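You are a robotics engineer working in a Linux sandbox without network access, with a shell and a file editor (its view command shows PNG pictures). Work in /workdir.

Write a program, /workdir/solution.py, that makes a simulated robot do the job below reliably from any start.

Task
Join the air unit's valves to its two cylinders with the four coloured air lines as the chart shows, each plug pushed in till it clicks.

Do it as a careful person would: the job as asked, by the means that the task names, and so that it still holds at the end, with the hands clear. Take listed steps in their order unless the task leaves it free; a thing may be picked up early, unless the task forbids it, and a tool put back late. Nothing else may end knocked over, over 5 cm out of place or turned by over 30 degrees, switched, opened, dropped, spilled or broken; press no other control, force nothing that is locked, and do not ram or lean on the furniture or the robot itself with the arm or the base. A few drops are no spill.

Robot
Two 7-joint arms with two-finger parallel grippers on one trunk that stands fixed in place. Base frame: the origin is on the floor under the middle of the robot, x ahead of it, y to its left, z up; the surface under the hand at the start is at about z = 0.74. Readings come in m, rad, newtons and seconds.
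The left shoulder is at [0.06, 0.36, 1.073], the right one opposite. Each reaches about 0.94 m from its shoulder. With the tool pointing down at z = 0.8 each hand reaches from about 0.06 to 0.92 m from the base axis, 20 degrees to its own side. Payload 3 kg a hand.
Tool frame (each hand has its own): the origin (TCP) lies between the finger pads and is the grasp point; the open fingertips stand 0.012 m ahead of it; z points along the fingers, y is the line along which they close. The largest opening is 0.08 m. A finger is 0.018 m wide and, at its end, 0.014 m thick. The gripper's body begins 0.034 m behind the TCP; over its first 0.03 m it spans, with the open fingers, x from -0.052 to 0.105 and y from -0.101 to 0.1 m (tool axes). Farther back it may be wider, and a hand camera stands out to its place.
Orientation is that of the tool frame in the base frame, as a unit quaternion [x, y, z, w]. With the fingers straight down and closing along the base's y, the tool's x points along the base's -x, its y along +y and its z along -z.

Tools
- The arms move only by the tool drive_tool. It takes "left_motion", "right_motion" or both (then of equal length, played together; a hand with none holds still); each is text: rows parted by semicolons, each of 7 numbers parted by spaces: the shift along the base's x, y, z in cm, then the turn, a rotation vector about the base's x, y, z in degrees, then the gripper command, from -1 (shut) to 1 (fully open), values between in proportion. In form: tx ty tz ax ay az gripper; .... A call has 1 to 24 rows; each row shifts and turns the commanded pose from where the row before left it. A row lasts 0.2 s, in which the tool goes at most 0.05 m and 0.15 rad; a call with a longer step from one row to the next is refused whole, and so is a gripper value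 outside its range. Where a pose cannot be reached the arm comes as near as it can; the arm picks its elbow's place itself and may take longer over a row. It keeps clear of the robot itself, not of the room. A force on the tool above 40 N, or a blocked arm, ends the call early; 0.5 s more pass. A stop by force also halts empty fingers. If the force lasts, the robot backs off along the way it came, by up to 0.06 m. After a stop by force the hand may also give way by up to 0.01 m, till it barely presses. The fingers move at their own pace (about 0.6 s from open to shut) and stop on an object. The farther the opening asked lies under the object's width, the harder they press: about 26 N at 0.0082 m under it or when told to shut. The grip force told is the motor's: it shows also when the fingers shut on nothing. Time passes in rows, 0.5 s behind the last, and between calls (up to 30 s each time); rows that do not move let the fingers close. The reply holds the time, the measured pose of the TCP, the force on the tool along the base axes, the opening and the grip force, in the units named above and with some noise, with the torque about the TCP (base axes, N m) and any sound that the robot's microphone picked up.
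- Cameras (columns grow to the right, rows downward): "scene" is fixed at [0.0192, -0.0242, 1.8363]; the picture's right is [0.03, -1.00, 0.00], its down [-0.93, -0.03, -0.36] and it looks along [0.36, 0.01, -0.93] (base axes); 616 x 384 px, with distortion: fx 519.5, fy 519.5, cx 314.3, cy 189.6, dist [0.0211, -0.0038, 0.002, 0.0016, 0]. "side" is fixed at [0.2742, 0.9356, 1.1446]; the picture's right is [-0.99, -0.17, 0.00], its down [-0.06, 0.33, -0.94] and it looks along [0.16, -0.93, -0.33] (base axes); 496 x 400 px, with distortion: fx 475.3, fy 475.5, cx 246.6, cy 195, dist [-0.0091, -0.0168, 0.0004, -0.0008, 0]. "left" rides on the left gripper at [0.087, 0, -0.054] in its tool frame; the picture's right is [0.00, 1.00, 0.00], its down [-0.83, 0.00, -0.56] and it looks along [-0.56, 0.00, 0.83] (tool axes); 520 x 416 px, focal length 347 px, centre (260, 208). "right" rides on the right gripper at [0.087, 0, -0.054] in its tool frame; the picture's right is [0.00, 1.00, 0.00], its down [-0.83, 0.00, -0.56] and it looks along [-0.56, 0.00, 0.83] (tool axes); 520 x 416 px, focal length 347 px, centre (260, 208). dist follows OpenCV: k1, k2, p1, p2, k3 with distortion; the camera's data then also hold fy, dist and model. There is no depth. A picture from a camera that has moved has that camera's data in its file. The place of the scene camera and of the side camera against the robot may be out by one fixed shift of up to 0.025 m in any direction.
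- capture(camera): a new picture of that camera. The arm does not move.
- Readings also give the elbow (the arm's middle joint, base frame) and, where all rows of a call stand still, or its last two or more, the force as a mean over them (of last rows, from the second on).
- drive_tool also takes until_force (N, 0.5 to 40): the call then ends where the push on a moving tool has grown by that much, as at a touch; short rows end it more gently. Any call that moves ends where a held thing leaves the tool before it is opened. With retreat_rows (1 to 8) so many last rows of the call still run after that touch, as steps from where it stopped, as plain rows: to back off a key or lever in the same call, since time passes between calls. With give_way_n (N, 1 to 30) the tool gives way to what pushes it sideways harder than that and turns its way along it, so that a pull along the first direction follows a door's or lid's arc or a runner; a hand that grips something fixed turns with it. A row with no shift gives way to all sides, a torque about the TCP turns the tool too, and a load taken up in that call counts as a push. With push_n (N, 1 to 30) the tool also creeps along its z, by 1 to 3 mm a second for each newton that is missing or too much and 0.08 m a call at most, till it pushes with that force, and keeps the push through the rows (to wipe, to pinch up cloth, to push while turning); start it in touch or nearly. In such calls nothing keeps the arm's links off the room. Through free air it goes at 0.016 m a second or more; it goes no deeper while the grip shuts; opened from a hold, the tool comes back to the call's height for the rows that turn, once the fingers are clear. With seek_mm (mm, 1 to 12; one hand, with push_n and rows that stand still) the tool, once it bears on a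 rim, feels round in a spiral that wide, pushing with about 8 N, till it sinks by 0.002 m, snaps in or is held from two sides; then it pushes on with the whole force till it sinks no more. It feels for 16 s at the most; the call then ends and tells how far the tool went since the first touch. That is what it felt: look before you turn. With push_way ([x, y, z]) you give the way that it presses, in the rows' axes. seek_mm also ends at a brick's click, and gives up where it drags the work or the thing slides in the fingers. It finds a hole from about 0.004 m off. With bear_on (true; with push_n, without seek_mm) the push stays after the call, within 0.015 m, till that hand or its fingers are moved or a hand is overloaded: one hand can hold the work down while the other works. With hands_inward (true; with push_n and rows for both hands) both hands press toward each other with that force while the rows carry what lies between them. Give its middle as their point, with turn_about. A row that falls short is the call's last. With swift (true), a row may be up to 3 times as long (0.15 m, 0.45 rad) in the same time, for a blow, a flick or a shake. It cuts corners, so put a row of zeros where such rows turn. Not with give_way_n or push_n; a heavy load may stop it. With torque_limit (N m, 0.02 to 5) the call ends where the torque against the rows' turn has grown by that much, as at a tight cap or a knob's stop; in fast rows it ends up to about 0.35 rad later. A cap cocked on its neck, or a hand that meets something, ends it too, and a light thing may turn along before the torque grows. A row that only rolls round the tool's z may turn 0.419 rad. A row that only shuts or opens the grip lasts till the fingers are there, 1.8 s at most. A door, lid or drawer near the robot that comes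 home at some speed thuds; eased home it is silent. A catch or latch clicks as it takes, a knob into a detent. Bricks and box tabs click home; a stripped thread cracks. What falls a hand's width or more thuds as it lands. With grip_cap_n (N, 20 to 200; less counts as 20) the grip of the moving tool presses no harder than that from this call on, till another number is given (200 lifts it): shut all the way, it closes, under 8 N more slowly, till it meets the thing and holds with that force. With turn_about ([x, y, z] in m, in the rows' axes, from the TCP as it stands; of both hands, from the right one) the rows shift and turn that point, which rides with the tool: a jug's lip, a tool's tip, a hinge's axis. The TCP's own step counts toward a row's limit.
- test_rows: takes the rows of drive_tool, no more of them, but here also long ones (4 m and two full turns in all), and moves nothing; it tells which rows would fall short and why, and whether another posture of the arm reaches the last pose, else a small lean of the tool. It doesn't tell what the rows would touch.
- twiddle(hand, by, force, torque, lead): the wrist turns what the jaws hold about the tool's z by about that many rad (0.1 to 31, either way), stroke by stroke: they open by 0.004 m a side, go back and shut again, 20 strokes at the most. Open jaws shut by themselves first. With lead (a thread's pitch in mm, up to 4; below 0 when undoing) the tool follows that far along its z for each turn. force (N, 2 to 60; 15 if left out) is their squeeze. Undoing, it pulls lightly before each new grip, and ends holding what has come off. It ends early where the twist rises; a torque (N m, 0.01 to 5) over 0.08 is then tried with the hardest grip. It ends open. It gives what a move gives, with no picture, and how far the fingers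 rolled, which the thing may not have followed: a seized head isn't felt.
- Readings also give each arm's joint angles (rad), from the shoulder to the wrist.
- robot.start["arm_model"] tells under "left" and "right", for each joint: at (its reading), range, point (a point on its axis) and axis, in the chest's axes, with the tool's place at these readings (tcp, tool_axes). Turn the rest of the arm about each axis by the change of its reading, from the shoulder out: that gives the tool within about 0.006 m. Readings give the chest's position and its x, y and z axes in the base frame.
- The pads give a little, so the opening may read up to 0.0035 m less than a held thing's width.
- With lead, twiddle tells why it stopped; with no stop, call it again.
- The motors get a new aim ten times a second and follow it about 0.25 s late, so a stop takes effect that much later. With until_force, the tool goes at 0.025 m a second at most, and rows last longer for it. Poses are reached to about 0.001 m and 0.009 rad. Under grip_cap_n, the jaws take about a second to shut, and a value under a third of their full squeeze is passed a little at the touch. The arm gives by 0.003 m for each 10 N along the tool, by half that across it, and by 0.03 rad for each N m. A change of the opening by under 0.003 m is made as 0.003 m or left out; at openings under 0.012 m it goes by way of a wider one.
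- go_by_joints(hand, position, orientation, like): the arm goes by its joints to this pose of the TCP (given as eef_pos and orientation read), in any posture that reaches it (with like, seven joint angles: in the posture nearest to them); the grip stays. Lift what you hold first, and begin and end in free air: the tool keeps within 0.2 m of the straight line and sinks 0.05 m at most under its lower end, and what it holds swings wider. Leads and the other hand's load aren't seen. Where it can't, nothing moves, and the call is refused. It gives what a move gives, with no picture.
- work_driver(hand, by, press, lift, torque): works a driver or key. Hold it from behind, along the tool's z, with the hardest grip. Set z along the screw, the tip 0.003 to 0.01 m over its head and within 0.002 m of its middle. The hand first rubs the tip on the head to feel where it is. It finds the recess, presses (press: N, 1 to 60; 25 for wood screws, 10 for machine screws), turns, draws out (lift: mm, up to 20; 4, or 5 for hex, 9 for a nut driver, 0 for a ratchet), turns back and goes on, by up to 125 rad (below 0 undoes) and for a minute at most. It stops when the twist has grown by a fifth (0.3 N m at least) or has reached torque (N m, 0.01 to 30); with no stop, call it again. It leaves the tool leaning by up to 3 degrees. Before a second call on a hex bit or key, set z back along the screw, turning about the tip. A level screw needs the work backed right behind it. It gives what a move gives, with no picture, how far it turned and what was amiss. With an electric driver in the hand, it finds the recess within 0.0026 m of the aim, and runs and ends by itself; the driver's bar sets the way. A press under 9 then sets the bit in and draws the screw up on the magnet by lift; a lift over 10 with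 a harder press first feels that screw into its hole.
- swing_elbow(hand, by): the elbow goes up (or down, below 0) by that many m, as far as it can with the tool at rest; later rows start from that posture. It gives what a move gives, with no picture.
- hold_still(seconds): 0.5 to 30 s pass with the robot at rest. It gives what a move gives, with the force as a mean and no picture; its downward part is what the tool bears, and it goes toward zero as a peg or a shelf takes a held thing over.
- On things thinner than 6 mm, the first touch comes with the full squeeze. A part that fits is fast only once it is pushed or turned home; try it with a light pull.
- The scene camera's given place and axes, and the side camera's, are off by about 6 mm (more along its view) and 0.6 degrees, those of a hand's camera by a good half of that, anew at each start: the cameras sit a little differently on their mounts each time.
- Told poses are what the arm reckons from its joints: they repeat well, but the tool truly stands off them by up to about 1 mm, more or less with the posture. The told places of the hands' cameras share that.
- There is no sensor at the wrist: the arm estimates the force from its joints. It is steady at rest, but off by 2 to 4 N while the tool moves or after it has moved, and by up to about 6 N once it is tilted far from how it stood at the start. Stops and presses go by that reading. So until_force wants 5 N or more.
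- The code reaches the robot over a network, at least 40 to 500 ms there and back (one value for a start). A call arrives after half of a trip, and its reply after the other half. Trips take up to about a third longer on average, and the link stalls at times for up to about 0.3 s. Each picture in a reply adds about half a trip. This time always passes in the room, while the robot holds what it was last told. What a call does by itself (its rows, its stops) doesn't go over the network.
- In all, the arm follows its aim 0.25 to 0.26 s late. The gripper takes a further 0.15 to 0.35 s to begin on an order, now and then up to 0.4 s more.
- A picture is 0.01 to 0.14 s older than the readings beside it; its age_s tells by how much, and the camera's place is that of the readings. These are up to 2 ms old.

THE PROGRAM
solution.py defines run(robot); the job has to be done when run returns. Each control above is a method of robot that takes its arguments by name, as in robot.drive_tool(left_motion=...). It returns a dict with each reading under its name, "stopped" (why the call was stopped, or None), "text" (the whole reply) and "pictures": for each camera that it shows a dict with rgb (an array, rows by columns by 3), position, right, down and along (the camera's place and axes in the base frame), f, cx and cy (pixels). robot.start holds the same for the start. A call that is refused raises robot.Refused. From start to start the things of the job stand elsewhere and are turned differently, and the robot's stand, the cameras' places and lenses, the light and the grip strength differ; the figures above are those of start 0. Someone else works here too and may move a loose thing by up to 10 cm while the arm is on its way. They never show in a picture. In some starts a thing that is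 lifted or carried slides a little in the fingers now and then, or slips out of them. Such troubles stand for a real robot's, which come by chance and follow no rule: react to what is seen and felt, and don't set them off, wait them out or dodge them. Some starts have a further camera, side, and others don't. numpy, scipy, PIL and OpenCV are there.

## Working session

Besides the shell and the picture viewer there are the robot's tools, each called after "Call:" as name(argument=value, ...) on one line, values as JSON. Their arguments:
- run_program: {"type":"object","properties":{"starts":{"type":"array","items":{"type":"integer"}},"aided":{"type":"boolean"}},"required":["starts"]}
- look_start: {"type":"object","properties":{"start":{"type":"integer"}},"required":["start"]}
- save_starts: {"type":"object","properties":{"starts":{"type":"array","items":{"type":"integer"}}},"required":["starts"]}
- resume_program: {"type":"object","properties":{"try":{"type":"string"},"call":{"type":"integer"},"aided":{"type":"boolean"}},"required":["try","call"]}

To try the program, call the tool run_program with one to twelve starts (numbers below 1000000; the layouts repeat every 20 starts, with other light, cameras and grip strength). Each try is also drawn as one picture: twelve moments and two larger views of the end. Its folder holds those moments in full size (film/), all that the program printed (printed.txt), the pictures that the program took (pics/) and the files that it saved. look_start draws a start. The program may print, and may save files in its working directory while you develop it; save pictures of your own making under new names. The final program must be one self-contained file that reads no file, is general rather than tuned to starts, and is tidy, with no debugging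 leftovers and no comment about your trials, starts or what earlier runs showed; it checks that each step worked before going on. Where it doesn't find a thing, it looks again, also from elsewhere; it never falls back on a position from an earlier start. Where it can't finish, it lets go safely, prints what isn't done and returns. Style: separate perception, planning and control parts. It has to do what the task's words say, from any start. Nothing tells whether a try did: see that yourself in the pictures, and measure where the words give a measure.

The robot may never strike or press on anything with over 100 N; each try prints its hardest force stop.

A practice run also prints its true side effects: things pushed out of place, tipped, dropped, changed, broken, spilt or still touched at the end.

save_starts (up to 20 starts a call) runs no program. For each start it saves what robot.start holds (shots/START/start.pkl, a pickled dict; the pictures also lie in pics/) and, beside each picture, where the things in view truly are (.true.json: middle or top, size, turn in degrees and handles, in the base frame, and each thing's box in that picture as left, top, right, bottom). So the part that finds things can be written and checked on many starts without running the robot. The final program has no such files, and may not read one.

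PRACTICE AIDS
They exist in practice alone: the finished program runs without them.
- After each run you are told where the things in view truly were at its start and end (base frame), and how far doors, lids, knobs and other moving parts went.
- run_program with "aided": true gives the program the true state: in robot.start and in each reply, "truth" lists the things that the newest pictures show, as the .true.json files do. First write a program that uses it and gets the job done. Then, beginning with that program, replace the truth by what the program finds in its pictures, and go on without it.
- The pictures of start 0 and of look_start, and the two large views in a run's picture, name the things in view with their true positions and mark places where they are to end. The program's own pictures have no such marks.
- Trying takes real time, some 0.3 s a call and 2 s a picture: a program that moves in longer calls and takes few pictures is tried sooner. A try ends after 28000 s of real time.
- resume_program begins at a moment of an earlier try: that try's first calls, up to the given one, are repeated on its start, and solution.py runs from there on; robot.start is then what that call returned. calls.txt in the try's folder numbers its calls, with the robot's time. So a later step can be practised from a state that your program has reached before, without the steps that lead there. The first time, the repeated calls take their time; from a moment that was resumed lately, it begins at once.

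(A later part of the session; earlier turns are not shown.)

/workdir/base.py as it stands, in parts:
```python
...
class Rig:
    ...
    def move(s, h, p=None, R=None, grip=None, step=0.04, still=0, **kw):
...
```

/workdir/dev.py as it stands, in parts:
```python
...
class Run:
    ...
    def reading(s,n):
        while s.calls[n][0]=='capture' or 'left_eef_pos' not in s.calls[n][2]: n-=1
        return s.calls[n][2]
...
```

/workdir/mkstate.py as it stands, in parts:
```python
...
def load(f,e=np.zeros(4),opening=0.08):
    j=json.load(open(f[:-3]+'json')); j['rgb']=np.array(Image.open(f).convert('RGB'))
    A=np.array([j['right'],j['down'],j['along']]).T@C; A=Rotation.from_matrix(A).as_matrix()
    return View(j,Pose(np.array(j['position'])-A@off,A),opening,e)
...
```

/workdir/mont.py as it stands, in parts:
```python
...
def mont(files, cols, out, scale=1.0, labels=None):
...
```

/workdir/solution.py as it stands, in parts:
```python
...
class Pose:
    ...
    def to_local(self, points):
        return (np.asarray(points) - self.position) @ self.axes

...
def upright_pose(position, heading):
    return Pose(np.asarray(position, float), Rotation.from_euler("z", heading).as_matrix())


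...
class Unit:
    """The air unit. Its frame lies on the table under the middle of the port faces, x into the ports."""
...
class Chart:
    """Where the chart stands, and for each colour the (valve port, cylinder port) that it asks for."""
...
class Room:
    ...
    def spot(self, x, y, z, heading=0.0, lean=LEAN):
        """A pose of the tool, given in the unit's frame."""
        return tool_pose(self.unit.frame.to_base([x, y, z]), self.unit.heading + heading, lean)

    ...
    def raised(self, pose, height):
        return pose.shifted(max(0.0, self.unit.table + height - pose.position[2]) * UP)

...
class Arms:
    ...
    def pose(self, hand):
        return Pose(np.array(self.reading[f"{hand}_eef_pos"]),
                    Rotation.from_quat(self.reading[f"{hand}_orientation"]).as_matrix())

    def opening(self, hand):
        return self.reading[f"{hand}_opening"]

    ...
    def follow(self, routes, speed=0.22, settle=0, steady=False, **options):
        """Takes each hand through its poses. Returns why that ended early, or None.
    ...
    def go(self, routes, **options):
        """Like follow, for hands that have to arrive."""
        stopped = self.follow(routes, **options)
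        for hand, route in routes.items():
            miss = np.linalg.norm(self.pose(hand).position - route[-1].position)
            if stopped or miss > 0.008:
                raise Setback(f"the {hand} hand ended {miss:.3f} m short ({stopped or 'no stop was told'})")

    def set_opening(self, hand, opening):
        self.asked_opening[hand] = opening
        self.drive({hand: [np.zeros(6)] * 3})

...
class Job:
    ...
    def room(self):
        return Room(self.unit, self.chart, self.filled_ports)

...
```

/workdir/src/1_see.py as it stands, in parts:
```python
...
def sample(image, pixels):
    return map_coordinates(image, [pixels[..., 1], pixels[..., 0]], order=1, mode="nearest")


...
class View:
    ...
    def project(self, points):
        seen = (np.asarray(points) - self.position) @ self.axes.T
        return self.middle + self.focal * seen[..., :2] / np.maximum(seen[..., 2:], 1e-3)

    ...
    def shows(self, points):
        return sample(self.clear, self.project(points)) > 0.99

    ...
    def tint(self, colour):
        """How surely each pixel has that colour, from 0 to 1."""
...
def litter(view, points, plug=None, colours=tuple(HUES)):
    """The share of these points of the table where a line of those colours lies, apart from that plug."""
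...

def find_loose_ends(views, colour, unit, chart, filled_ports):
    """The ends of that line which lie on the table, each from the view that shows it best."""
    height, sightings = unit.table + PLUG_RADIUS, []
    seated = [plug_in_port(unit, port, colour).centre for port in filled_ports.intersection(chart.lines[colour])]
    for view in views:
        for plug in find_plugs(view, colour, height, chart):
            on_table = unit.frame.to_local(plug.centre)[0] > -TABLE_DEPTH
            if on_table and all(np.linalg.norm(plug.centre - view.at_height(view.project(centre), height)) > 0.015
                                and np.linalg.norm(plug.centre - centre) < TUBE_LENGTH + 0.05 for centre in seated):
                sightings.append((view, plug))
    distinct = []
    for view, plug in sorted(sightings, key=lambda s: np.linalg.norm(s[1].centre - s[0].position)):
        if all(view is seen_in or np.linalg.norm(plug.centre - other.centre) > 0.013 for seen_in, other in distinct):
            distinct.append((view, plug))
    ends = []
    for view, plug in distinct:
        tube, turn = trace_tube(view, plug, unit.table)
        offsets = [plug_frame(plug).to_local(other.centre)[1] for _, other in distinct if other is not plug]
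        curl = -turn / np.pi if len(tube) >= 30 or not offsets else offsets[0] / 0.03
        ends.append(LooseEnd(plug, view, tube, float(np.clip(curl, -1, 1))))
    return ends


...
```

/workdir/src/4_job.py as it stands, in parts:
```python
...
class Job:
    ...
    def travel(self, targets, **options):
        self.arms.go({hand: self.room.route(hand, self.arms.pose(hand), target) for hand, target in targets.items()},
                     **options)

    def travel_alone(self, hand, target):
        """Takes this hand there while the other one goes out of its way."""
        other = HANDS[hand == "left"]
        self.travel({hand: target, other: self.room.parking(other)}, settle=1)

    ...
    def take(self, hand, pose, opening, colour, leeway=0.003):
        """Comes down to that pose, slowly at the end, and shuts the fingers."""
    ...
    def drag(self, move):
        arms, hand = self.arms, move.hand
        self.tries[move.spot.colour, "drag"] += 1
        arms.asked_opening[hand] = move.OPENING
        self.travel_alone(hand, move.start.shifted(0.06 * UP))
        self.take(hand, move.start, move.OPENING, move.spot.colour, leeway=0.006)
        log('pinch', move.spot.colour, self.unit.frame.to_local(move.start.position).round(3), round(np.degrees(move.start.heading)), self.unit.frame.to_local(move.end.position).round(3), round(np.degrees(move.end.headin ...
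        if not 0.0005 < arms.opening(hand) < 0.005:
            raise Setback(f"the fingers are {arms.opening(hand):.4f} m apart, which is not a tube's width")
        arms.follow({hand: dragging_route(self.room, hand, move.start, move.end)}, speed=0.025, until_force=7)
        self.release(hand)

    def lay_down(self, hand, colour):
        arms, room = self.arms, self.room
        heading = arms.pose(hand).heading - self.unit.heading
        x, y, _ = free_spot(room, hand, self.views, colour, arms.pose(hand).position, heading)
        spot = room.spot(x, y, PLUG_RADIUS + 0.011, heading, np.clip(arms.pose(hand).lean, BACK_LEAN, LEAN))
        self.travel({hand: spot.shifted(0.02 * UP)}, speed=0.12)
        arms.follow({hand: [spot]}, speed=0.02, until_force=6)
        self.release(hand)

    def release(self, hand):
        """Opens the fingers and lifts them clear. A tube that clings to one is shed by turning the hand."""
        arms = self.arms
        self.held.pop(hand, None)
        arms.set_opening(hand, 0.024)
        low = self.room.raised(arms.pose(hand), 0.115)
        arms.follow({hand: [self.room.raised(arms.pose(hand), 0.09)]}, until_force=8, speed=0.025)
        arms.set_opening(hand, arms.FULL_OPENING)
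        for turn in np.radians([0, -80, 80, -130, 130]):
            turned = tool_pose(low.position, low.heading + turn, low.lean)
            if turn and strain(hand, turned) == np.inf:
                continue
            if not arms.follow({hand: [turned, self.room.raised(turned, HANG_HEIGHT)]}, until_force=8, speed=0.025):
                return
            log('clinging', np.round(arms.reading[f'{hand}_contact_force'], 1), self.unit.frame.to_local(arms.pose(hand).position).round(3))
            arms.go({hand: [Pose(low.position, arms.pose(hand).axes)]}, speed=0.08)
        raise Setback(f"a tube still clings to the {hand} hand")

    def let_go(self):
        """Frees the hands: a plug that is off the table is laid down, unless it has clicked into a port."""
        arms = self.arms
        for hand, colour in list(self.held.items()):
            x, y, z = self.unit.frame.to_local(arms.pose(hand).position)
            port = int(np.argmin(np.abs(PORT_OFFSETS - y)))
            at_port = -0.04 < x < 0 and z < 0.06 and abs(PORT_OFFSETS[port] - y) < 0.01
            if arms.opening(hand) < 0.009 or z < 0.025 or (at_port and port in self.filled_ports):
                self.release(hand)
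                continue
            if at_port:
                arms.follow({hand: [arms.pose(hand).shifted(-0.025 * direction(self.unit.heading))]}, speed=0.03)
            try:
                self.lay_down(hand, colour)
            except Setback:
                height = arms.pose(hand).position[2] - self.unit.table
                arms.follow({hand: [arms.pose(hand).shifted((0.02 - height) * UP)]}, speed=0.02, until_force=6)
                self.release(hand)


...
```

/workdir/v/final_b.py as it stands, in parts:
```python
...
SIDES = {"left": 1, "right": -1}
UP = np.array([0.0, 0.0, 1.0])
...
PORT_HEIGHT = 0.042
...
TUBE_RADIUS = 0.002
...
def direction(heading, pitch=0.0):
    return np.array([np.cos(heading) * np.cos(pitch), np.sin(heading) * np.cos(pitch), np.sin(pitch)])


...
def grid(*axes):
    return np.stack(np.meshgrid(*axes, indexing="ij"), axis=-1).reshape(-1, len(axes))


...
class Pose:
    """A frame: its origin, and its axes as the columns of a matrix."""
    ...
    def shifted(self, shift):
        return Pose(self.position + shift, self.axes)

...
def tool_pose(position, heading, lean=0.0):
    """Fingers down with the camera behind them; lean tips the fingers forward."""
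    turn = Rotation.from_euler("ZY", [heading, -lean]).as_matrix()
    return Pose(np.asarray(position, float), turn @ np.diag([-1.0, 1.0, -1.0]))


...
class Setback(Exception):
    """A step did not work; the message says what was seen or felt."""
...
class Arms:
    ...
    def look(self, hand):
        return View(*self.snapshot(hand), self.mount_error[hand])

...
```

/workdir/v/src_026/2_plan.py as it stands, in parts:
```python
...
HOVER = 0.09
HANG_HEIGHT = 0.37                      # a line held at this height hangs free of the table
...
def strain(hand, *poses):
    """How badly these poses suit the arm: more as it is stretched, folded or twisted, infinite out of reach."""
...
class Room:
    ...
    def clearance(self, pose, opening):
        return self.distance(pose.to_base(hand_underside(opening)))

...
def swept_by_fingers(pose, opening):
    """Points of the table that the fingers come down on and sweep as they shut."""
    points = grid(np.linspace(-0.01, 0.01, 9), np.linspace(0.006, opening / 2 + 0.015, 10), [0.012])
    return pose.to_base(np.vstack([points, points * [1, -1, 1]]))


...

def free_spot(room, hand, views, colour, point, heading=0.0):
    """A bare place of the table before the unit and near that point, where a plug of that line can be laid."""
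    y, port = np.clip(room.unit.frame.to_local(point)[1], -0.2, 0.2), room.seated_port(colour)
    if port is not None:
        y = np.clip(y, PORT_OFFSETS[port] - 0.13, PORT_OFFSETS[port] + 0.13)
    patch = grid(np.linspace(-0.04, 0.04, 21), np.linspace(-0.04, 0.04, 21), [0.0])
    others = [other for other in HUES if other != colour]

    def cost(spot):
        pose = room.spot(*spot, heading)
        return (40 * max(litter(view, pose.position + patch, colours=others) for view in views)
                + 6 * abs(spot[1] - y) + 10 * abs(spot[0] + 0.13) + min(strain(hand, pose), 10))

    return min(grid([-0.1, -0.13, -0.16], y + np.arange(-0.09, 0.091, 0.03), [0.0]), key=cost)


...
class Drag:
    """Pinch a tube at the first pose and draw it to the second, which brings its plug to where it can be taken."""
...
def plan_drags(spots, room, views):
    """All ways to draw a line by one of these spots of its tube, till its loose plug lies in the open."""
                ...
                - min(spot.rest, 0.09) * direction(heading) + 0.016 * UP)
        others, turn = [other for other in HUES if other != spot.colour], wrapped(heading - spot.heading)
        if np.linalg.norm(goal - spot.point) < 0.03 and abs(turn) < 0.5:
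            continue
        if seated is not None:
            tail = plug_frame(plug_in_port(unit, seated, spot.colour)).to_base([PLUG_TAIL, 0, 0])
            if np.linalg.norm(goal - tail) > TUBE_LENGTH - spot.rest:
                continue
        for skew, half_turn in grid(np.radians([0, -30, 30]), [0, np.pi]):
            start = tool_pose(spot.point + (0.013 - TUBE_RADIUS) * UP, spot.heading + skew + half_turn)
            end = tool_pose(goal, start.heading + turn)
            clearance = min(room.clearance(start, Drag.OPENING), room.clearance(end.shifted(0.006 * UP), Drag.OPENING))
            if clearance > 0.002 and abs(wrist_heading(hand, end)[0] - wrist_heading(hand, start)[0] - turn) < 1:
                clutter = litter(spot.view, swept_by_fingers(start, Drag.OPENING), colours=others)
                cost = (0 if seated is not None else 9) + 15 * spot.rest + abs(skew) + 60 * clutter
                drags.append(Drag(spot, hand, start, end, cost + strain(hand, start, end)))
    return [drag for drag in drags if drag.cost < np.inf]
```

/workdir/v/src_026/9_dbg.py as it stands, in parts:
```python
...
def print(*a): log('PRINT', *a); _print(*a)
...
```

```bash
cd /workdir; cat mkres.py mkexp.sh dev.py t34.py stress.py mont.py; ls
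```

```text
"""mkres.py RUNDIR 'ports' [rounds] : debug build that resumes with the state of an earlier run"""
import pickle,sys,glob
L=pickle.load(open(sys.argv[1]+'/log.pkl','rb'))
src=''.join(open(f).read() for f in sorted(glob.glob('/workdir/src/[0-49]_*.py')))
src+=f'''
def _init2(job, robot):
    _init(job, robot)
    job.arms.mount_error = {{h: np.array(v) for h, v in { {h:list(map(float,v)) for h,v in L['mount'].items()} !r}.items()}}
    job.unit = Unit(upright_pose({list(map(float,L['unit'][0]))}, {float(L['unit'][1])}))
    job.chart = Chart(upright_pose({list(map(float,L['chart'][0]))}, {float(L['chart'][1])}), { {c:tuple(map(int,v)) for c,v in L['chart'][2].items()} !r})
    job.filled_ports = set([{sys.argv[2]}])
    job.find_unit = job.measure_unit = job.read_chart = lambda: None
Job.__init__ = _init2
Job.MOST_ROUNDS = {sys.argv[3] if len(sys.argv)>3 else 40}
'''
open('/workdir/solution.py','w').write(src)
#!/bin/bash
# mkexp.sh file : library + experiment -> solution.py
cd /workdir; (cat src/[0-4]_*.py; echo; echo "def log(*a): print(*a)"; cat $1) > solution.py; python3 -m py_compile solution.py
import glob,pickle,numpy as np
src=''.join(open(f).read() for f in sorted(glob.glob('/workdir/src/[0-3]_*.py')))
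exec(compile(src,'src','exec'))
def tool_of(l,h): return Pose(np.array(l[h+'_eef_pos']),Rotation.from_quat(l[h+'_orientation']).as_matrix())
def mkview(p,l,h,e=np.zeros(4)): return View(p,tool_of(l,h),l[h+'_opening'],e)
def survey(s):
    L=pickle.load(open(f'/workdir/runs/007_start{s}/log.pkl','rb'))
    E={}
    for h in HANDS: E[h]=find_mount_error([mkview(r['pictures'][h],l,h) for n,hh,r,l in L if n in('start','B') and hh in (h,None)])
    return E,{(n,h):(mkview(r['pictures'][h],l,h,E[h]),r['truth']) for n,h,r,l in L[1:]}
import json,re,os
from PIL import Image
class Run:
    def __init__(s,d):
        s.d=d if os.path.isdir(d) else sorted(glob.glob('/workdir/runs/'+d+'*'))[0]
        s.L=pickle.load(open(s.d+'/log.pkl','rb')); s.calls=[None]+s.L['calls']; s.log=open(s.d+'/log.txt').read().splitlines()
        s.unit=Unit(upright_pose(*s.L['unit'])); c=s.L['chart']; s.chart=c and Chart(upright_pose(c[0],c[1]),c[2])
    def reading(s,n):
        while s.calls[n][0]=='capture' or 'left_eef_pos' not in s.calls[n][2]: n-=1
        return s.calls[n][2]
    def hand(s,n): return s.calls[n][1]['camera']
    def picture(s,n):
        F=sorted((f for f in glob.glob(s.d+'/pics/*.png') if not os.path.basename(f).startswith('000')),key=lambda f:int(os.path.basename(f).split('_')[0]))
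        f=F[sum(c[0]=='capture' for c in s.calls[1:n])]; assert s.hand(n) in os.path.basename(f)
        j=json.load(open(f[:-3]+'json')); j['rgb']=np.array(Image.open(f).convert('RGB')); j['file']=f; return j
    def view(s,n): h=s.hand(n); return mkview(s.picture(n),s.reading(n),h,s.L['mount'][h])
    def marks(s,tag): return [(int(m.group(1)),m.group(2)) for l in s.log for m in [re.match(r'\[(\d+)\] '+tag+r'(.*)',l)] if m]
    def true_plugs(s,n):
        out=[]
        for t in s.calls[n][2].get('truth',[]):
            if 'tube plug' in t['name']:
                h=np.radians(t['yaw']+90); p=np.radians(t['tilt']-90); out.append(Plug(t['name'].split()[0],np.array(t['centre'])-0.0065*direction(h,p),h,p))
        return out
def outline(im,view,plug,col,z=1):
    f=plug_frame(plug)
    for part in (PLUG_SLEEVE,PLUG_BODY,PLUG_NUT):
        cv2.polylines(im,[cv2.convexHull(np.rint(view.project(f.to_base(plug_part_points(part)))*z).astype(np.int32))],True,col,1)
from mkstate import *
from mont import mont
d='runs/031_start12348'; L=pickle.load(open(d+'/log.pkl','rb')); unit=Unit(upright_pose(*L['unit'])); c=L['chart']; chart=Chart(upright_pose(c[0],c[1]),c[2])
def views_of(names): return [load(d+'/pics/'+n+'.png',L['mount'][n.split('_')[1]]) for n in names]
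LATE=['322_left','323_right','325_left','326_right','328_left','329_right','331_left','332_right']
if __name__=='__main__':
    np.set_printoptions(precision=3,suppress=True)
    views=views_of(LATE); filled={0,1,2,3,4,5,7}
    spots=find_tube_spots(views,'green',unit,chart,filled,[])
    for s in spots: print(unit.frame.to_local(s.point),round(np.degrees(s.heading)),round(s.rest,3),views.index(s.view))
    for m in sorted(plan_drags(spots,Room(unit,chart,filled),views),key=lambda m:m.cost)[:6]: print(m.hand,unit.frame.to_local(m.start.position),unit.frame.to_local(m.end.position),round(m.spot.rest,3),round(m.cost,2))
    ims=[]
    for v,n in zip(views,LATE):
        im=cv2.imread(d+'/pics/'+n+'.png')
        for s in spots: cv2.circle(im,tuple(int(round(a)) for a in v.project(s.point)),2,(255,0,255),1)
        ims.append(im)
    mont(ims,4,'v/m.png',0.85,LATE)

_drive = Arms.drive
_rng = None
_drops = [0]
def _sdrive(self, steps, **o):
    global _rng
    if _rng is None: _rng = np.random.default_rng(int(abs(self.robot.start['left_eef_pos'][0] * 1e4 + self.robot.start['pictures']['left']['rgb'].sum())) % 100000)
    j = _R[-1]
    for hand in j.held:
        if hand in steps and not o and self.opening(hand) > 0.01 and len(steps[hand]) > 6 and _drops[0] < 3 and _rng.random() < 0.16:
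            k = int(_rng.integers(3, len(steps[hand])))
            _drive(self, {h: s[:k] for h, s in steps.items()})
            _drops[0] += 1
            log('PRINT FORCED DROP', j.held[hand], j.unit.frame.to_local(self.pose(hand).position).round(3))
            self.asked_opening[hand] = 0.022; _drive(self, {hand: [np.zeros(6)] * 4})
            self.asked_opening[hand] = 0.0; _drive(self, {hand: [np.zeros(6)] * 3})
            return 'forced drop'
    return _drive(self, steps, **o)
Arms.drive = _sdrive
import cv2, numpy as np, sys
def mont(files, cols, out, scale=1.0, labels=None):
    ims=[cv2.imread(f) if isinstance(f,str) else f for f in files]
    ims=[i for i in ims if i is not None]
    h=max(i.shape[0] for i in ims); w=max(i.shape[1] for i in ims)
    rows=(len(ims)+cols-1)//cols
    M=np.zeros((rows*h,cols*w,3),np.uint8)
    for k,i in enumerate(ims):
        r,c=divmod(k,cols); M[r*h:r*h+i.shape[0],c*w:c*w+i.shape[1]]=i
        if labels: cv2.putText(M,str(labels[k]),(c*w+4,r*h+18),0,0.6,(0,255,255),2)
    if scale!=1: M=cv2.resize(M,None,fx=scale,fy=scale,interpolation=cv2.INTER_CUBIC if scale>1 else cv2.INTER_AREA)
    cv2.imwrite(out,M)
__pycache__
base.py
build.sh
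dev.py
exp1.py
exp2.py
exp3.py
exp4.py
exp5.py
expA.py
expB.py
expH.py
expL.py
expR.py
fing.py
geo.py
lay.py
m1.py
mkexp.sh
mkres.py
mkstate.py
mont.py
padfit.py
pics
pm.py
rep.py
runs
shots
show.py
solution.py
src
st1.py
start0
stress.py
t1.py
t10.py
t11.py
t12.py
t13.py
t14.py
t15.py
t16.py
t17.py
t18.py
t19.py
t2.py
t20.py
t21.py
t22.py
t23.py
t24.py
t25.py
t26.py
t27.py
t28.py
t29.py
t3.py
t30.py
t31.py
t32.py
t33.py
t34.py
t4.py
t5.py
t6.py
t7.py
t8.py
t9.py
tr.py
v
```

```bash
cd /workdir; ls runs/031_start12348 runs/031_start12348/film; sed -n 196,232p runs/031_start12348/calls.txt | cut -c1-260; ls runs/031_start12348/pics | tr '\n' ' '; cat mkstate.py; cat expR.py expH.py | head -80
```

```text
runs/031_start12348:
calls.txt
film
film.png
log.pkl
pics
printed.txt
solution.py

runs/031_start12348/film:
00_0s.png
01_57s.png
02_117s.png
03_194s.png
04_305s.png
05_473s.png
06_771s.png
07_954s.png
08_1181s.png
09_1460s.png
10_1796s.png
11_2141s.png
196 437.6 s drive_tool
197 443.1 s drive_tool
198 445.6 s drive_tool
199 446.6 s drive_tool
200 450.9 s drive_tool
201 453.9 s drive_tool
202 454.1 s capture
203 454.3 s capture
204 457.0 s drive_tool
205 457.1 s capture
206 457.3 s capture
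207 461.6 s drive_tool
208 463.0 s drive_tool
209 464.7 s drive_tool
210 466.1 s drive_tool
211 467.8 s drive_tool
212 473.2 s drive_tool
213 474.4 s drive_tool
214 476.0 s drive_tool
215 479.6 s drive_tool
216 482.7 s drive_tool
217 484.9 s drive_tool
218 485.8 s drive_tool
219 487.0 s drive_tool
220 487.9 s drive_tool
221 489.1 s drive_tool
222 489.9 s drive_tool
223 491.1 s drive_tool
224 492.0 s drive_tool
225 493.0 s drive_tool
226 494.4 s drive_tool
227 496.2 s drive_tool
228 498.2 s go_by_joints
229 501.3 s drive_tool
230 501.4 s capture
231 501.6 s capture
232 504.9 s drive_tool
000_left.json 000_left.png 000_right.json 000_right.png 000_scene.json 000_scene.png 000_side.json 000_side.png 001_left.json 001_left.png 002_right.json 002_right.png 004_left.json 004_left.png 005_right.json 005_right.png 008_left.json 008_left.png 009_right.json 009_right.png 011_left.json 011_left.png 014_left.json 014_left.png 015_right.json 015_right.png 017_right.json 017_right.png 031_right.json 031_right.png 046_right.json 046_right.png 049_left.json 049_left.png 050_right.json 050_right.png 052_left.json 052_left.png 060_left.json 060_left.png 074_left.json 074_left.png 077_left.json 077_left.png 078_right.json 078_right.png 081_right.json 081_right.png 094_right.json 094_right.png 1000_left.json 1000_left.png 1001_right.json 1001_right.png 1003_left.json 1003_left.png 1004_right.json 1004_right.png 1019_left.json 1019_left.png 1020_right.json 1020_right.png 1022_left.json 1022_left.png 1023_right.json 1023_right.png 1026_left.json 1026_left.png 1027_right.json 1027_right.png 1029_left.json 1029_left.png 1030_right.json 1030_right.png 1032_left.json 1032_left.png 1033_right.json 1033_right.png 1049_left.json 1049_left.png 1050_right.json 1050_right.png 1052_left.json 1052_left.png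 1053_right.json 1053_right.png 1056_left.json 1056_left.png 1057_right.json 1057_right.png 1059_left.json 1059_left.png 1060_right.json 1060_right.png 1062_left.json 1062_left.png 1063_right.json 1063_right.png 1078_left.json 1078_left.png 1079_right.json 1079_right.png 1081_left.json 1081_left.png 1082_right.json 1082_right.png 1085_left.json 1085_left.png 1086_right.json 1086_right.png 1088_left.json 1088_left.png 1089_right.json 1089_right.png 108_right.json 108_right.png 1091_left.json 1091_left.png 1092_right.json 1092_right.png 1108_left.json 1108_left.png 1109_right.json 1109_right.png 110_left.json 110_left.png 1111_left.json 1111_left.png 1112_right.json 1112_right.png 1115_left.json 1115_left.png 1116_right.json 1116_right.png 1118_left.json 1118_left.png 1119_right.json 1119_right.png 111_right.json 111_right.png 1121_left.json 1121_left.png 1122_right.json 1122_right.png 1137_left.json 1137_left.png 1138_right.json 1138_right.png 1140_left.json 1140_left.png 1141_right.json 1141_right.png 1144_left.json 1144_left.png 1145_right.json 1145_right.png 1147_left.json 1147_left.png 1148_right.json 1148_right.png 114_left.json 114_left.png 1150_left.json 1150_left.png 1151_right.json 1151_right.png 1167_left.json 1167_left.png 1168_right.json 1168_right.png 121_left.json 121_left.png 134_left.json 134_left.png 136_left.json 136_left.png 137_right.json 137_right.png 140_left.json 140_left.png 151_left.json 151_left.png 164_left.json 164_left.png 166_left.json 166_left.png 167_right.json 167_right.png 170_right.json 170_right.png 176_right.json 176_right.png 189_right.json 189_right.png 191_left.json 191_left.png 192_right.json 192_right.png 194_left.json 194_left.png 207_left.json 207_left.png 219_left.json 219_left.png 221_left.json 221_left.png 222_right.json 222_right.png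 224_left.json 224_left.png 241_left.json 241_left.png 242_right.json 242_right.png 244_left.json 244_left.png 245_right.json 245_right.png 271_left.json 271_left.png 272_right.json 272_right.png 287_right.json 287_right.png 289_left.json 289_left.png 290_right.json 290_right.png 292_left.json 292_left.png 293_right.json 293_right.png 295_left.json 295_left.png 296_right.json 296_right.png 298_left.json 298_left.png 299_right.json 299_right.png 302_right.json 302_right.png 308_right.json 308_right.png 320_right.json 320_right.png 322_left.json 322_left.png 323_right.json 323_right.png 325_left.json 325_left.png 326_right.json 326_right.png 328_left.json 328_left.png 329_right.json 329_right.png 331_left.json 331_left.png 332_right.json 332_right.png 348_left.json 348_left.png 349_right.json 349_right.png 351_left.json 351_left.png 352_right.json 352_right.png 354_left.json 354_left.png 355_right.json 355_right.png 357_left.json 357_left.png 358_right.json 358_right.png 361_left.json 361_left.png 362_right.json 362_right.png 378_left.json 378_left.png 379_right.json 379_right.png 381_left.json 381_left.png 382_right.json 382_right.png 384_left.json 384_left.png 385_right.json 385_right.png 387_left.json 387_left.png 388_right.json 388_right.png 390_left.json 390_left.png 391_right.json 391_right.png 407_left.json 407_left.png 408_right.json 408_right.png 410_left.json 410_left.png 411_right.json 411_right.png 413_left.json 413_left.png 414_right.json 414_right.png 416_left.json 416_left.png 417_right.json 417_right.png 419_left.json 419_left.png 420_right.json 420_right.png 436_left.json 436_left.png 437_right.json 437_right.png 439_left.json 439_left.png 440_right.json 440_right.png 442_left.json 442_left.png 443_right.json 443_right.png 445_left.json 445_left.png 446_right.json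 446_right.png 449_left.json 449_left.png 450_right.json 450_right.png 465_left.json 465_left.png 466_right.json 466_right.png 468_left.json 468_left.png 469_right.json 469_right.png 473_left.json 473_left.png 474_right.json 474_right.png 476_left.json 476_left.png 477_right.json 477_right.png 479_left.json 479_left.png 480_right.json 480_right.png 496_left.json 496_left.png 497_right.json 497_right.png 499_left.json 499_left.png 500_right.json 500_right.png 502_left.json 502_left.png 503_right.json 503_right.png 505_left.json 505_left.png 506_right.json 506_right.png 508_left.json 508_left.png 509_right.json 509_right.png 525_left.json 525_left.png 526_right.json 526_right.png 528_left.json 528_left.png 529_right.json 529_right.png 531_left.json 531_left.png 532_right.json 532_right.png 534_left.json 534_left.png 535_right.json 535_right.png 537_left.json 537_left.png 538_right.json 538_right.png 554_left.json 554_left.png 555_right.json 555_right.png 557_left.json 557_left.png 558_right.json 558_right.png 561_left.json 561_left.png 562_right.json 562_right.png 564_left.json 564_left.png 565_right.json 565_right.png 567_left.json 567_left.png 568_right.json 568_right.png 584_left.json 584_left.png 585_right.json 585_right.png 587_left.json 587_left.png 588_right.json 588_right.png 590_left.json 590_left.png 591_right.json 591_right.png 593_left.json 593_left.png 594_right.json 594_right.png 596_left.json 596_left.png 597_right.json 597_right.png 613_left.json 613_left.png 614_right.json 614_right.png 616_left.json 616_left.png 617_right.json 617_right.png 619_left.json 619_left.png 620_right.json 620_right.png 622_left.json 622_left.png 623_right.json 623_right.png 625_left.json 625_left.png 626_right.json 626_right.png 641_left.json 641_left.png 642_right.json 642_right.png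 644_left.json 644_left.png 645_right.json 645_right.png 647_left.json 647_left.png 648_right.json 648_right.png 651_left.json 651_left.png 652_right.json 652_right.png 654_left.json 654_left.png 655_right.json 655_right.png 670_left.json 670_left.png 671_right.json 671_right.png 673_left.json 673_left.png 674_right.json 674_right.png 676_left.json 676_left.png 677_right.json 677_right.png 679_left.json 679_left.png 680_right.json 680_right.png 682_left.json 682_left.png 683_right.json 683_right.png 699_left.json 699_left.png 700_right.json 700_right.png 702_left.json 702_left.png 703_right.json 703_right.png 705_left.json 705_left.png 706_right.json 706_right.png 708_left.json 708_left.png 709_right.json 709_right.png 711_left.json 711_left.png 712_right.json 712_right.png 728_left.json 728_left.png 729_right.json 729_right.png 731_left.json 731_left.png 732_right.json 732_right.png 735_left.json 735_left.png 736_right.json 736_right.png 738_left.json 738_left.png 739_right.json 739_right.png 741_left.json 741_left.png 742_right.json 742_right.png 758_left.json 758_left.png 759_right.json 759_right.png 761_left.json 761_left.png 762_right.json 762_right.png 764_left.json 764_left.png 765_right.json 765_right.png 767_left.json 767_left.png 768_right.json 768_right.png 770_left.json 770_left.png 771_right.json 771_right.png 786_left.json 786_left.png 787_right.json 787_right.png 789_left.json 789_left.png 790_right.json 790_right.png 792_left.json 792_left.png 793_right.json 793_right.png 795_left.json 795_left.png 796_right.json 796_right.png 798_left.json 798_left.png 799_right.json 799_right.png 815_left.json 815_left.png 816_right.json 816_right.png 818_left.json 818_left.png 819_right.json 819_right.png 821_left.json 821_left.png 822_right.json 822_right.png 824_left.json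 824_left.png 825_right.json 825_right.png 827_left.json 827_left.png 828_right.json 828_right.png 844_left.json 844_left.png 845_right.json 845_right.png 847_left.json 847_left.png 848_right.json 848_right.png 850_left.json 850_left.png 851_right.json 851_right.png 853_left.json 853_left.png 854_right.json 854_right.png 856_left.json 856_left.png 857_right.json 857_right.png 872_left.json 872_left.png 873_right.json 873_right.png 875_left.json 875_left.png 876_right.json 876_right.png 878_left.json 878_left.png 879_right.json 879_right.png 881_left.json 881_left.png 882_right.json 882_right.png 884_left.json 884_left.png 885_right.json 885_right.png 901_left.json 901_left.png 902_right.json 902_right.png 904_left.json 904_left.png 905_right.json 905_right.png 908_left.json 908_left.png 909_right.json 909_right.png 911_left.json 911_left.png 912_right.json 912_right.png 914_left.json 914_left.png 915_right.json 915_right.png 930_left.json 930_left.png 932_right.json 932_right.png 934_left.json 934_left.png 935_right.json 935_right.png 938_left.json 938_left.png 939_right.json 939_right.png 941_left.json 941_left.png 942_right.json 942_right.png 944_left.json 944_left.png 945_right.json 945_right.png 960_left.json 960_left.png 961_right.json 961_right.png 963_left.json 963_left.png 964_right.json 964_right.png 967_left.json 967_left.png 968_right.json 968_right.png 970_left.json 970_left.png 971_right.json 971_right.png 973_left.json 973_left.png 974_right.json 974_right.png 990_left.json 990_left.png 991_right.json 991_right.png 993_left.json 993_left.png 994_right.json 994_right.png 997_left.json 997_left.png 998_right.json 998_right.png """mkstate.py RUNDIR : rebuilds log.pkl (mount, unit, chart) from the pictures of a final-build run"""
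from dev import *
import sys
R=Run('runs/022_start220'); p=R.picture(1); T=tool_of(R.reading(3) if 0 else R.calls[3][2],'left'); p=R.picture(4)
C=np.array([p['right'],p['down'],p['along']])@T.axes; off=T.to_local(p['position'])
def load(f,e=np.zeros(4),opening=0.08):
    j=json.load(open(f[:-3]+'json')); j['rgb']=np.array(Image.open(f).convert('RGB'))
    A=np.array([j['right'],j['down'],j['along']]).T@C; A=Rotation.from_matrix(A).as_matrix()
    return View(j,Pose(np.array(j['position'])-A@off,A),opening,e)
if __name__=='__main__':
    d=sys.argv[1]; P=lambda n:d+'/pics/'+n+'.png'
    E={'left':find_mount_error([load(P('001_left')),load(P('004_left'))]),'right':find_mount_error([load(P('002_right')),load(P('005_right'))])}
    u=find_unit([load(P('004_left'),E['left']),load(P('005_right'),E['right'])]); V=[load(P('008_left'),E['left']),load(P('009_right'),E['right'])]
    u=refine_unit(u,V,0.012)[0]; u=steadied_depth(refine_unit(u,V,0.004)[0],V); c=read_chart(load(P('011_left'),E['left']),u.table)
    pickle.dump(dict(mount=E,unit=(u.frame.position,u.heading),chart=(c.frame.position,c.frame.heading,c.lines)),open(d+'/log.pkl','wb')); print(E,u.frame.position,c.lines)

from numpy import array
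def run(robot):
    job = Job(robot)
    job.arms.mount_error = {'left': [-0.004473187641359799, -0.0024093618648995245, 0.007124565110448801, 0.005762731991957567], 'right': [0.0008315160074381387, -0.00148017684364629, -0.0014114195711224468, -0.0038671804065060615]}
    job.arms.mount_error = {h: np.array(v) for h, v in job.arms.mount_error.items()}
    job.unit = Unit(upright_pose([0.5926012471685727, 0.039394623654702456, 0.7396061658771166], 0.0029401141557459216))
    job.chart = Chart(upright_pose([0.8932947238582452, -0.008307753046088669, 0.7396061658771166], -0.1478591954296352), {'red': (3, 0), 'yellow': (4, 7), 'green': (5, 6), 'blue': (2, 1)})
    job.filled_ports = {0,1,2,3,5,6}
    job.find_unit = job.measure_unit = job.read_chart = lambda: None
    job.do()
    print(job.unfinished())
def run(robot):
    arms = Arms(robot); h='right'
    arms.asked_opening[h]=0.0
    p0=arms.pose(h)
    for f in (20,25,30):
        arms.drive({h:[np.zeros(6)]*8},push_n=f,push_way=[1.0,0,0])
        print(f,((arms.pose(h).position-p0.position)*1000).round(1),arms.reading[h+'_contact_force'],arms.clicks,arms.reading['time'],[l[:260] for l in arms.reading['text'].splitlines() if not l.startswith(('left_','right_','chest','time','truth'))][:3])
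        if arms.clicks: break
```

```bash
cd /workdir; cat > mkex2.py <<'EOF'
"""mkex2.py RUNDIR 'ports' FILE : library + job state + experiment (defines exp(job))"""
import pickle,sys,glob
L=pickle.load(open(sys.argv[1]+'/log.pkl','rb'))
src=''.join(open(f).read() for f in sorted(glob.glob('/workdir/src/[0-4]_*.py')))
src+=f'''
def log(*a): print(*a)
def run(robot):
    job = Job(robot)
    job.arms.mount_error = {{h: np.array(v) for h, v in { {h:list(map(float,v)) for h,v in L['mount'].items()} !r}.items()}}
    job.unit = Unit(upright_pose({list(map(float,L['unit'][0]))}, {float(L['unit'][1])}))
    job.chart = Chart(upright_pose({list(map(float,L['chart'][0]))}, {float(L['chart'][1])}), { {c:tuple(map(int,v)) for c,v in L['chart'][2].items()} !r})
    job.filled_ports = set([{sys.argv[2]}])
    job.find_unit = job.measure_unit = job.read_chart = lambda: None
    exp(job, robot)
'''+open(sys.argv[3]).read()
open('/workdir/solution.py','w').write(src)
EOF
cat > expS.py <<'EOF'
def exp(job, robot):
    arms, h = job.arms, 'right'
    np.set_printoptions(precision=3, suppress=True)
    def rep(t):
        p = arms.pose(h); print(t, job.unit.frame.to_local(p.position), round(np.degrees(p.heading)), np.round(arms.reading[h+'_contact_force'],1), round(arms.opening(h),4), arms.reading.get('stopped') and arms.reading['stopped'][:30])
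    def shot():
        robot.capture(camera='right'); robot.capture(camera='left')
    arms.asked_opening[h] = 0.0
    rep('start')
    # left hand as an observer
    p = job.room.spot(-0.14, 0.13, 0.16, heading=np.radians(-90), lean=np.radians(25))
    arms.go({'left': [job.room.raised(p, 0.37), p]}, settle=2)
    shot()
    arms.set_opening(h, 0.024); rep('open'); shot()
    arms.follow({h: [job.room.raised(arms.pose(h), 0.09)]}, until_force=8, speed=0.025); rep('raised'); shot()
    arms.set_opening(h, 0.08); rep('full'); shot()
    arms.follow({h: [job.room.raised(arms.pose(h), 0.2)]}, until_force=8, speed=0.025); rep('raised2'); shot()
EOF
python3 mkex2.py runs/031_start12348 0,1,2,3,4,5,6 expS.py
```

```text
(no output)
```

Call:
resume_program(try="031_start12348", call=213)

```text
start 12348: the program ran to its end; ended at 492 s after 15 calls; force stops 0; side effects: au green tube is still touched; picture: runs/038_start12348/film.png
truly, at the start (base frame, m): blue air line middle [0.314, -0.205, 0.743]; blue tube plug middle [0.41, -0.222, 0.747], turned -113.0 degrees; blue tube plug middle [0.392, -0.262, 0.747], turned -113.0 degrees; red air line middle [0.498, 0.465, 0.743]; red tube plug middle [0.595, 0.479, 0.747], turned -95.0 degrees; red tube plug middle [0.591, 0.435, 0.747], turned -95.0 degrees; yellow air line middle [0.554, 0.358, 0.743]; yellow tube plug middle [0.652, 0.361, 0.747], turned -101.0 degrees; yellow tube plug middle [0.644, 0.318, 0.747], turned -101.0 degrees; green air line middle [0.406, -0.357, 0.743]; green tube plug middle [0.503, -0.369, 0.747], turned -110.0 degrees; green tube plug middle [0.487, -0.411, 0.747], turned -110.0 degrees; air line chart middle [0.771, -0.076, 0.875], turned -89.0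 degrees
truly, at the end (base frame, m): blue air line middle [0.39, 0.131, 0.76]; blue tube plug middle [0.482, 0.168, 0.782], turned -90.0 degrees; blue tube plug middle [0.481, 0.097, 0.782], turned -91.0 degrees; red air line middle [0.397, 0.147, 0.765]; red tube plug middle [0.482, 0.236, 0.782], turned -90.0 degrees; red tube plug middle [0.481, 0.059, 0.782], turned -90.0 degrees; yellow air line middle [0.361, -0.014, 0.753]; yellow tube plug middle [0.481, 0.021, 0.782], turned -90.0 degrees; yellow tube plug middle [0.373, -0.141, 0.747], turned -162.0 degrees; green air line middle [0.395, -0.05, 0.821]; green tube plug middle [0.481, -0.017, 0.782], turned -89.0 degrees; green tube plug middle [0.481, -0.087, 0.784], turned -92.0 degrees; air line chart middle [0.771, -0.076, 0.875], turned -89.0 degrees
start [-0.162 -0.14   0.021] -21 [-0.4  0.9  0.4] 0.003 None
open [-0.162 -0.14   0.021] -21 [-0.6  0.1 -0.6] 0.024 None
raised [-0.16  -0.141  0.09 ] -21 [ 5.4 -0.3 -4. ] 0.0244 None
full [-0.159 -0.141  0.09 ] -22 [-0.2 -1.4 -1.6] 0.08 None
raised2 [-0.16  -0.141  0.114] -21 [ 2.6  0.3 -3.6] 0.08 stopped in row 7 (right hand):
```

```bash
cd /workdir; ls runs/038_start12348/pics/*.png; python3 -c "
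from mont import mont; import glob
L=sorted(glob.glob('runs/038_start12348/pics/*_left.png'))[-5:]; R=sorted(glob.glob('runs/038_start12348/pics/*_right.png'))[-5:]
mont(L+R,5,'v/m.png',0.75)"
```

```text
runs/038_start12348/pics/258_right.png
runs/038_start12348/pics/259_left.png
runs/038_start12348/pics/261_right.png
runs/038_start12348/pics/262_left.png
runs/038_start12348/pics/264_right.png
runs/038_start12348/pics/265_left.png
runs/038_start12348/pics/267_right.png
runs/038_start12348/pics/268_left.png
runs/038_start12348/pics/270_right.png
runs/038_start12348/pics/271_left.png
```

View /workdir/v/m.png

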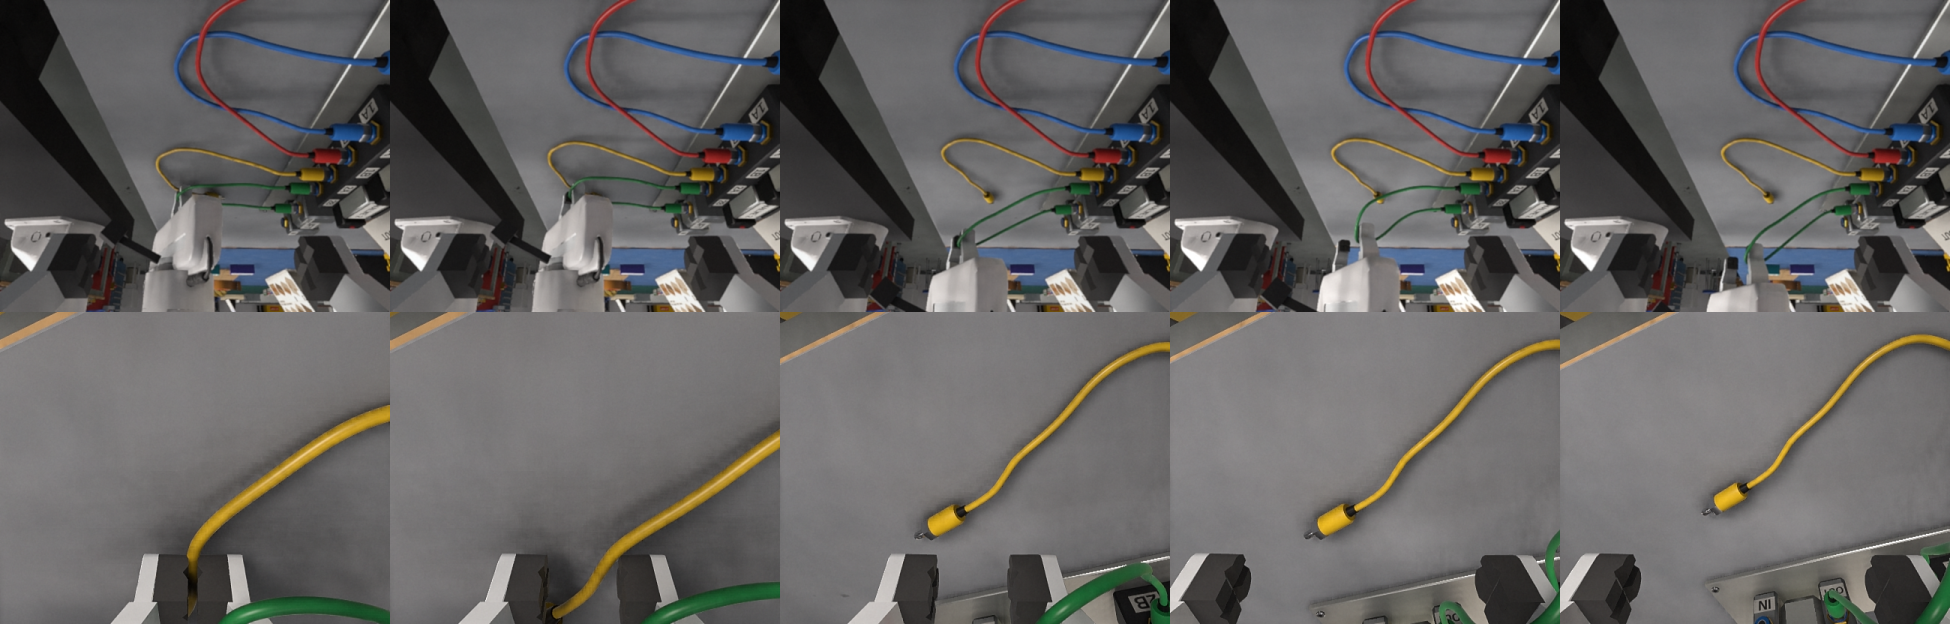

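```bash
cd /workdir; cp -r src v/src_b; python3 - <<'EOF'
import re
def sub(f, a, b):
    s = open(f).read(); assert s.count(a) == 1, (f, a, s.count(a)); open(f, 'w').write(s.replace(a, b))

# perception
sub('src/1_see.py', '''def find_loose_ends(''', '''def overhang(views, point, colours):
    """How much of the space over that point lines of those colours cross; the views must agree on a height."""
    disc = grid(np.linspace(-0.024, 0.024, 17), np.linspace(-0.024, 0.024, 17), [0.0])
    disc = point + disc[np.linalg.norm(disc, axis=1) < 0.025]
    showing = [view for view in views if view.shows(disc).all()]
    return max(min((litter(view, disc + height * UP, colours=colours) for view in showing), default=0.0)
               for height in np.arange(0.01, PORT_HEIGHT, 0.01))


def find_loose_ends(''')
open('src/1_see.py', 'a').write('''

def refine_tube_spot(spot, views):
    """That spot at its true height, from two close views taken side by side; None if they show no tube there."""
    offsets = grid(np.arange(-0.03, 0.0301, 0.001), np.arange(0, PORT_HEIGHT, 0.001))
    points = spot.point + offsets @ [direction(spot.heading + np.pi / 2), UP]
    tints = np.min([sample(cv2.GaussianBlur(view.tint(spot.colour) * view.clear, (0, 0), 3), view.project(points))
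                    for view in views], axis=0)
    best = np.argmax(tints - 6 * np.linalg.norm(offsets, axis=1))
    return replace(spot, point=points[best], view=views[-1]) if tints[best] > 0.3 else None
''')

# planning
sub('src/2_plan.py', '''        for skew, half_turn in grid(np.radians([0, -30, 30]), [0, np.pi]):
            start = tool_pose(spot.point + (0.013 - TUBE_RADIUS) * UP, spot.heading + skew + half_turn)
''', '''        pinch = [*spot.point[:2], max(unit.table + 0.013, spot.point[2] + 0.004)]
        spot_cost = 9 * (seated is None) + 15 * spot.rest + 40 * overhang(views, spot.point, others)
        for skew, half_turn in grid(np.radians([0, -30, 30]), [0, np.pi]):
            start = tool_pose(pinch, spot.heading + skew + half_turn)
''')
sub('src/2_plan.py', '''                clutter = litter(spot.view, swept_by_fingers(start, Drag.OPENING), colours=others)
                cost = (0 if seated is not None else 9) + 15 * spot.rest + abs(skew) + 60 * clutter
''', '''                cost = spot_cost + abs(skew) + 60 * litter(spot.view, swept_by_fingers(start, Drag.OPENING), colours=others)
''')
sub('src/2_plan.py', '''def free_spot(''', '''def shedding_routes(room, hand, pose):
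    """Ways to shed a tube that clings to a finger: to where it is slack, a turn there, and out and up again."""
    y = np.clip(room.unit.frame.to_local(pose.position)[1], -0.1, 0.1)
    heading, routes = pose.heading - room.unit.heading, []
    for turn in np.radians([-90, 90, -45, 45, -135, 135]):
        route = [room.spot(x, y, z, turn, 0.0) for x, z in ((-0.06, 0.11), (-0.1, 0.14), (-0.1, HANG_HEIGHT))]
        if strain(hand, *route) < np.inf:
            routes.append(route)
    return routes


def free_spot(''')

# job
sub('src/4_job.py', '''        arms.asked_opening[hand] = move.OPENING
        self.travel_alone(hand, move.start.shifted(0.06 * UP))
        self.take(''', '''        move = self.confirm_drag(move)
        self.travel({hand: move.start.shifted(0.06 * UP)})
        self.take(''')
sub('src/4_job.py', '''    def lay_down(''', '''    def confirm_drag(self, move):
        """Finds the tube again in two looks from close above it. Returns the drag for where it truly is."""
        hand, room, views = move.hand, self.room, []
        above = move.start.shifted(HOVER * UP)
        beside = max((above.shifted(shift * above.axes[:, 1]) for shift in (-0.06, 0.06)),
                     key=lambda pose: min(room.clearance(pose, move.OPENING), 0.03) - strain(hand, pose) / 10)
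        self.arms.asked_opening[hand] = move.OPENING
        for lookout in (beside, above):
            self.travel_alone(hand, lookout)
            views.append(self.arms.look(hand))
        spot = refine_tube_spot(move.spot, views)
        log('spot', move.spot.colour, self.unit.frame.to_local(move.spot.point).round(3), spot and self.unit.frame.to_local(spot.point).round(3))
        drags = [drag for drag in plan_drags([spot], room, self.views) if drag.hand == hand] if spot else []
        if not drags:
            raise Setback(f"from close by, the {move.spot.colour} tube is not where it can be pinched")
        return min(drags, key=lambda drag: drag.cost)

    def lay_down(''')
s = open('src/4_job.py').read()
a = s.index('    def release(self, hand):'); b = s.index('    def let_go(self):')
s = s[:a] + '''    def release(self, hand):
        """Opens the fingers and lifts them clear, feeling for a tube that clings to one."""
        arms = self.arms
        self.held.pop(hand, None)
        arms.set_opening(hand, 0.024)
        arms.follow({hand: [self.room.raised(arms.pose(hand), 0.09)]}, until_force=8, speed=0.025)
        arms.set_opening(hand, arms.FULL_OPENING)
        if arms.follow({hand: [self.room.raised(arms.pose(hand), HANG_HEIGHT)]}, until_force=8, speed=0.025):
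            self.shed(hand)

    def shed(self, hand):
        arms = self.arms
        for slack, *away in shedding_routes(self.room, hand, arms.pose(hand)):
            log('clinging', np.round(arms.reading[f'{hand}_contact_force'], 1), self.unit.frame.to_local(arms.pose(hand).position).round(3), round(np.degrees(arms.pose(hand).heading)))
            arms.follow({hand: [Pose(slack.position, arms.pose(hand).axes)]}, until_force=12, speed=0.025)
            arms.follow({hand: [slack]}, until_force=12, speed=0.025)
            log('turned', np.round(arms.reading[f'{hand}_contact_force'], 1), self.unit.frame.to_local(arms.pose(hand).position).round(3), round(np.degrees(arms.pose(hand).heading)), bool(arms.reading['stopped']))
            if not arms.follow({hand: away}, until_force=8, speed=0.025):
                return
        raise Setback(f"a tube still clings to the {hand} hand")

''' + s[b:]
open('src/4_job.py', 'w').write(s)
EOF
cat > expS.py <<'EOF'
def exp(job, robot):
    arms, h = job.arms, 'right'
    np.set_printoptions(precision=3, suppress=True)
    arms.asked_opening[h] = 0.0
    f = arms.follow
    def ff(*a, **k):
        r = f(*a, **k); robot.capture(camera='side') if 'side' in robot.start['pictures'] else 0; robot.capture(camera='right'); return r
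    arms.follow = ff
    job.release(h)
    print('free', arms.pops, arms.reading['time'])
EOF
python3 mkex2.py runs/031_start12348 0,1,2,3,4,5,6 expS.py
```

```text
(no output)
```

Call:
resume_program(try="031_start12348", call=213)

```text
start 12348: the program ran to its end; ended at 509 s after 14 calls; force stops 0; side effects: none; picture: runs/039_start12348/film.png
truly, at the start (base frame, m): blue air line middle [0.314, -0.205, 0.743]; blue tube plug middle [0.41, -0.222, 0.747], turned -113.0 degrees; blue tube plug middle [0.392, -0.262, 0.747], turned -113.0 degrees; red air line middle [0.498, 0.465, 0.743]; red tube plug middle [0.595, 0.479, 0.747], turned -95.0 degrees; red tube plug middle [0.591, 0.435, 0.747], turned -95.0 degrees; yellow air line middle [0.554, 0.358, 0.743]; yellow tube plug middle [0.652, 0.361, 0.747], turned -101.0 degrees; yellow tube plug middle [0.644, 0.318, 0.747], turned -101.0 degrees; green air line middle [0.406, -0.357, 0.743]; green tube plug middle [0.503, -0.369, 0.747], turned -110.0 degrees; green tube plug middle [0.487, -0.411, 0.747], turned -110.0 degrees; air line chart middle [0.771, -0.076, 0.875], turned -89.0 degrees
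truly, at the end (base frame, m): blue air line middle [0.39, 0.131, 0.76]; blue tube plug middle [0.482, 0.168, 0.782], turned -90.0 degrees; blue tube plug middle [0.481, 0.097, 0.782], turned -91.0 degrees; red air line middle [0.397, 0.147, 0.765]; red tube plug middle [0.482, 0.236, 0.782], turned -90.0 degrees; red tube plug middle [0.481, 0.059, 0.782], turned -90.0 degrees; yellow air line middle [0.363, -0.014, 0.753]; yellow tube plug middle [0.481, 0.021, 0.782], turned -90.0 degrees; yellow tube plug middle [0.375, -0.141, 0.747], turned -165.0 degrees; green air line middle [0.387, -0.056, 0.769]; green tube plug middle [0.481, -0.017, 0.782], turned -90.0 degrees; green tube plug middle [0.48, -0.088, 0.782], turned -91.0 degrees
clinging [ 2.8 -0.7 -5.7] [-0.16  -0.141  0.115] -22
turned [ 0.  -0.5 -0.7] [-0.06 -0.1   0.11] 90 False
free 0 508.3
```

```bash
cd /workdir; python3 - <<'EOF'
def sub(f, a, b):
    s = open(f).read(); assert s.count(a) == 1, (f, a, s.count(a)); open(f, 'w').write(s.replace(a, b))
sub('src/2_plan.py', '''    heading, routes = pose.heading - room.unit.heading, []
    for turn in np.radians([-90, 90, -45, 45, -135, 135]):
        route = [room.spot(x, y, z, turn, 0.0) for x, z in ((-0.06, 0.11), (-0.1, 0.14), (-0.1, HANG_HEIGHT))]
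        if strain(hand, *route) < np.inf:
            routes.append(route)
    return routes
''', '''    routes = [[room.spot(x, y, z, turn, 0.0) for x, z in ((-0.06, 0.11), (-0.1, 0.14), (-0.1, HANG_HEIGHT))]
              for turn in SIDES[hand] * np.radians([-90, 65, -135, 40, -180, 0])]
    return [route for route in routes if strain(hand, *route) < np.inf]
''')
EOF
ls -d runs/02[6-9]*; for d in runs/027_*; do echo $d $(wc -l < $d/calls.txt) $(grep chart $d/log.txt | head -1); done
```

```text
runs/026_start300
runs/026_start301
runs/026_start302
runs/026_start303
runs/026_start304
runs/026_start305
runs/026_start306
runs/026_start307
runs/026_start308
runs/026_start309
runs/026_start310
runs/026_start311
runs/027_start309
runs/028_start309
runs/029_start309
runs/027_start309 46grep: runs/027_start309/log.txt: No such file or directory
```

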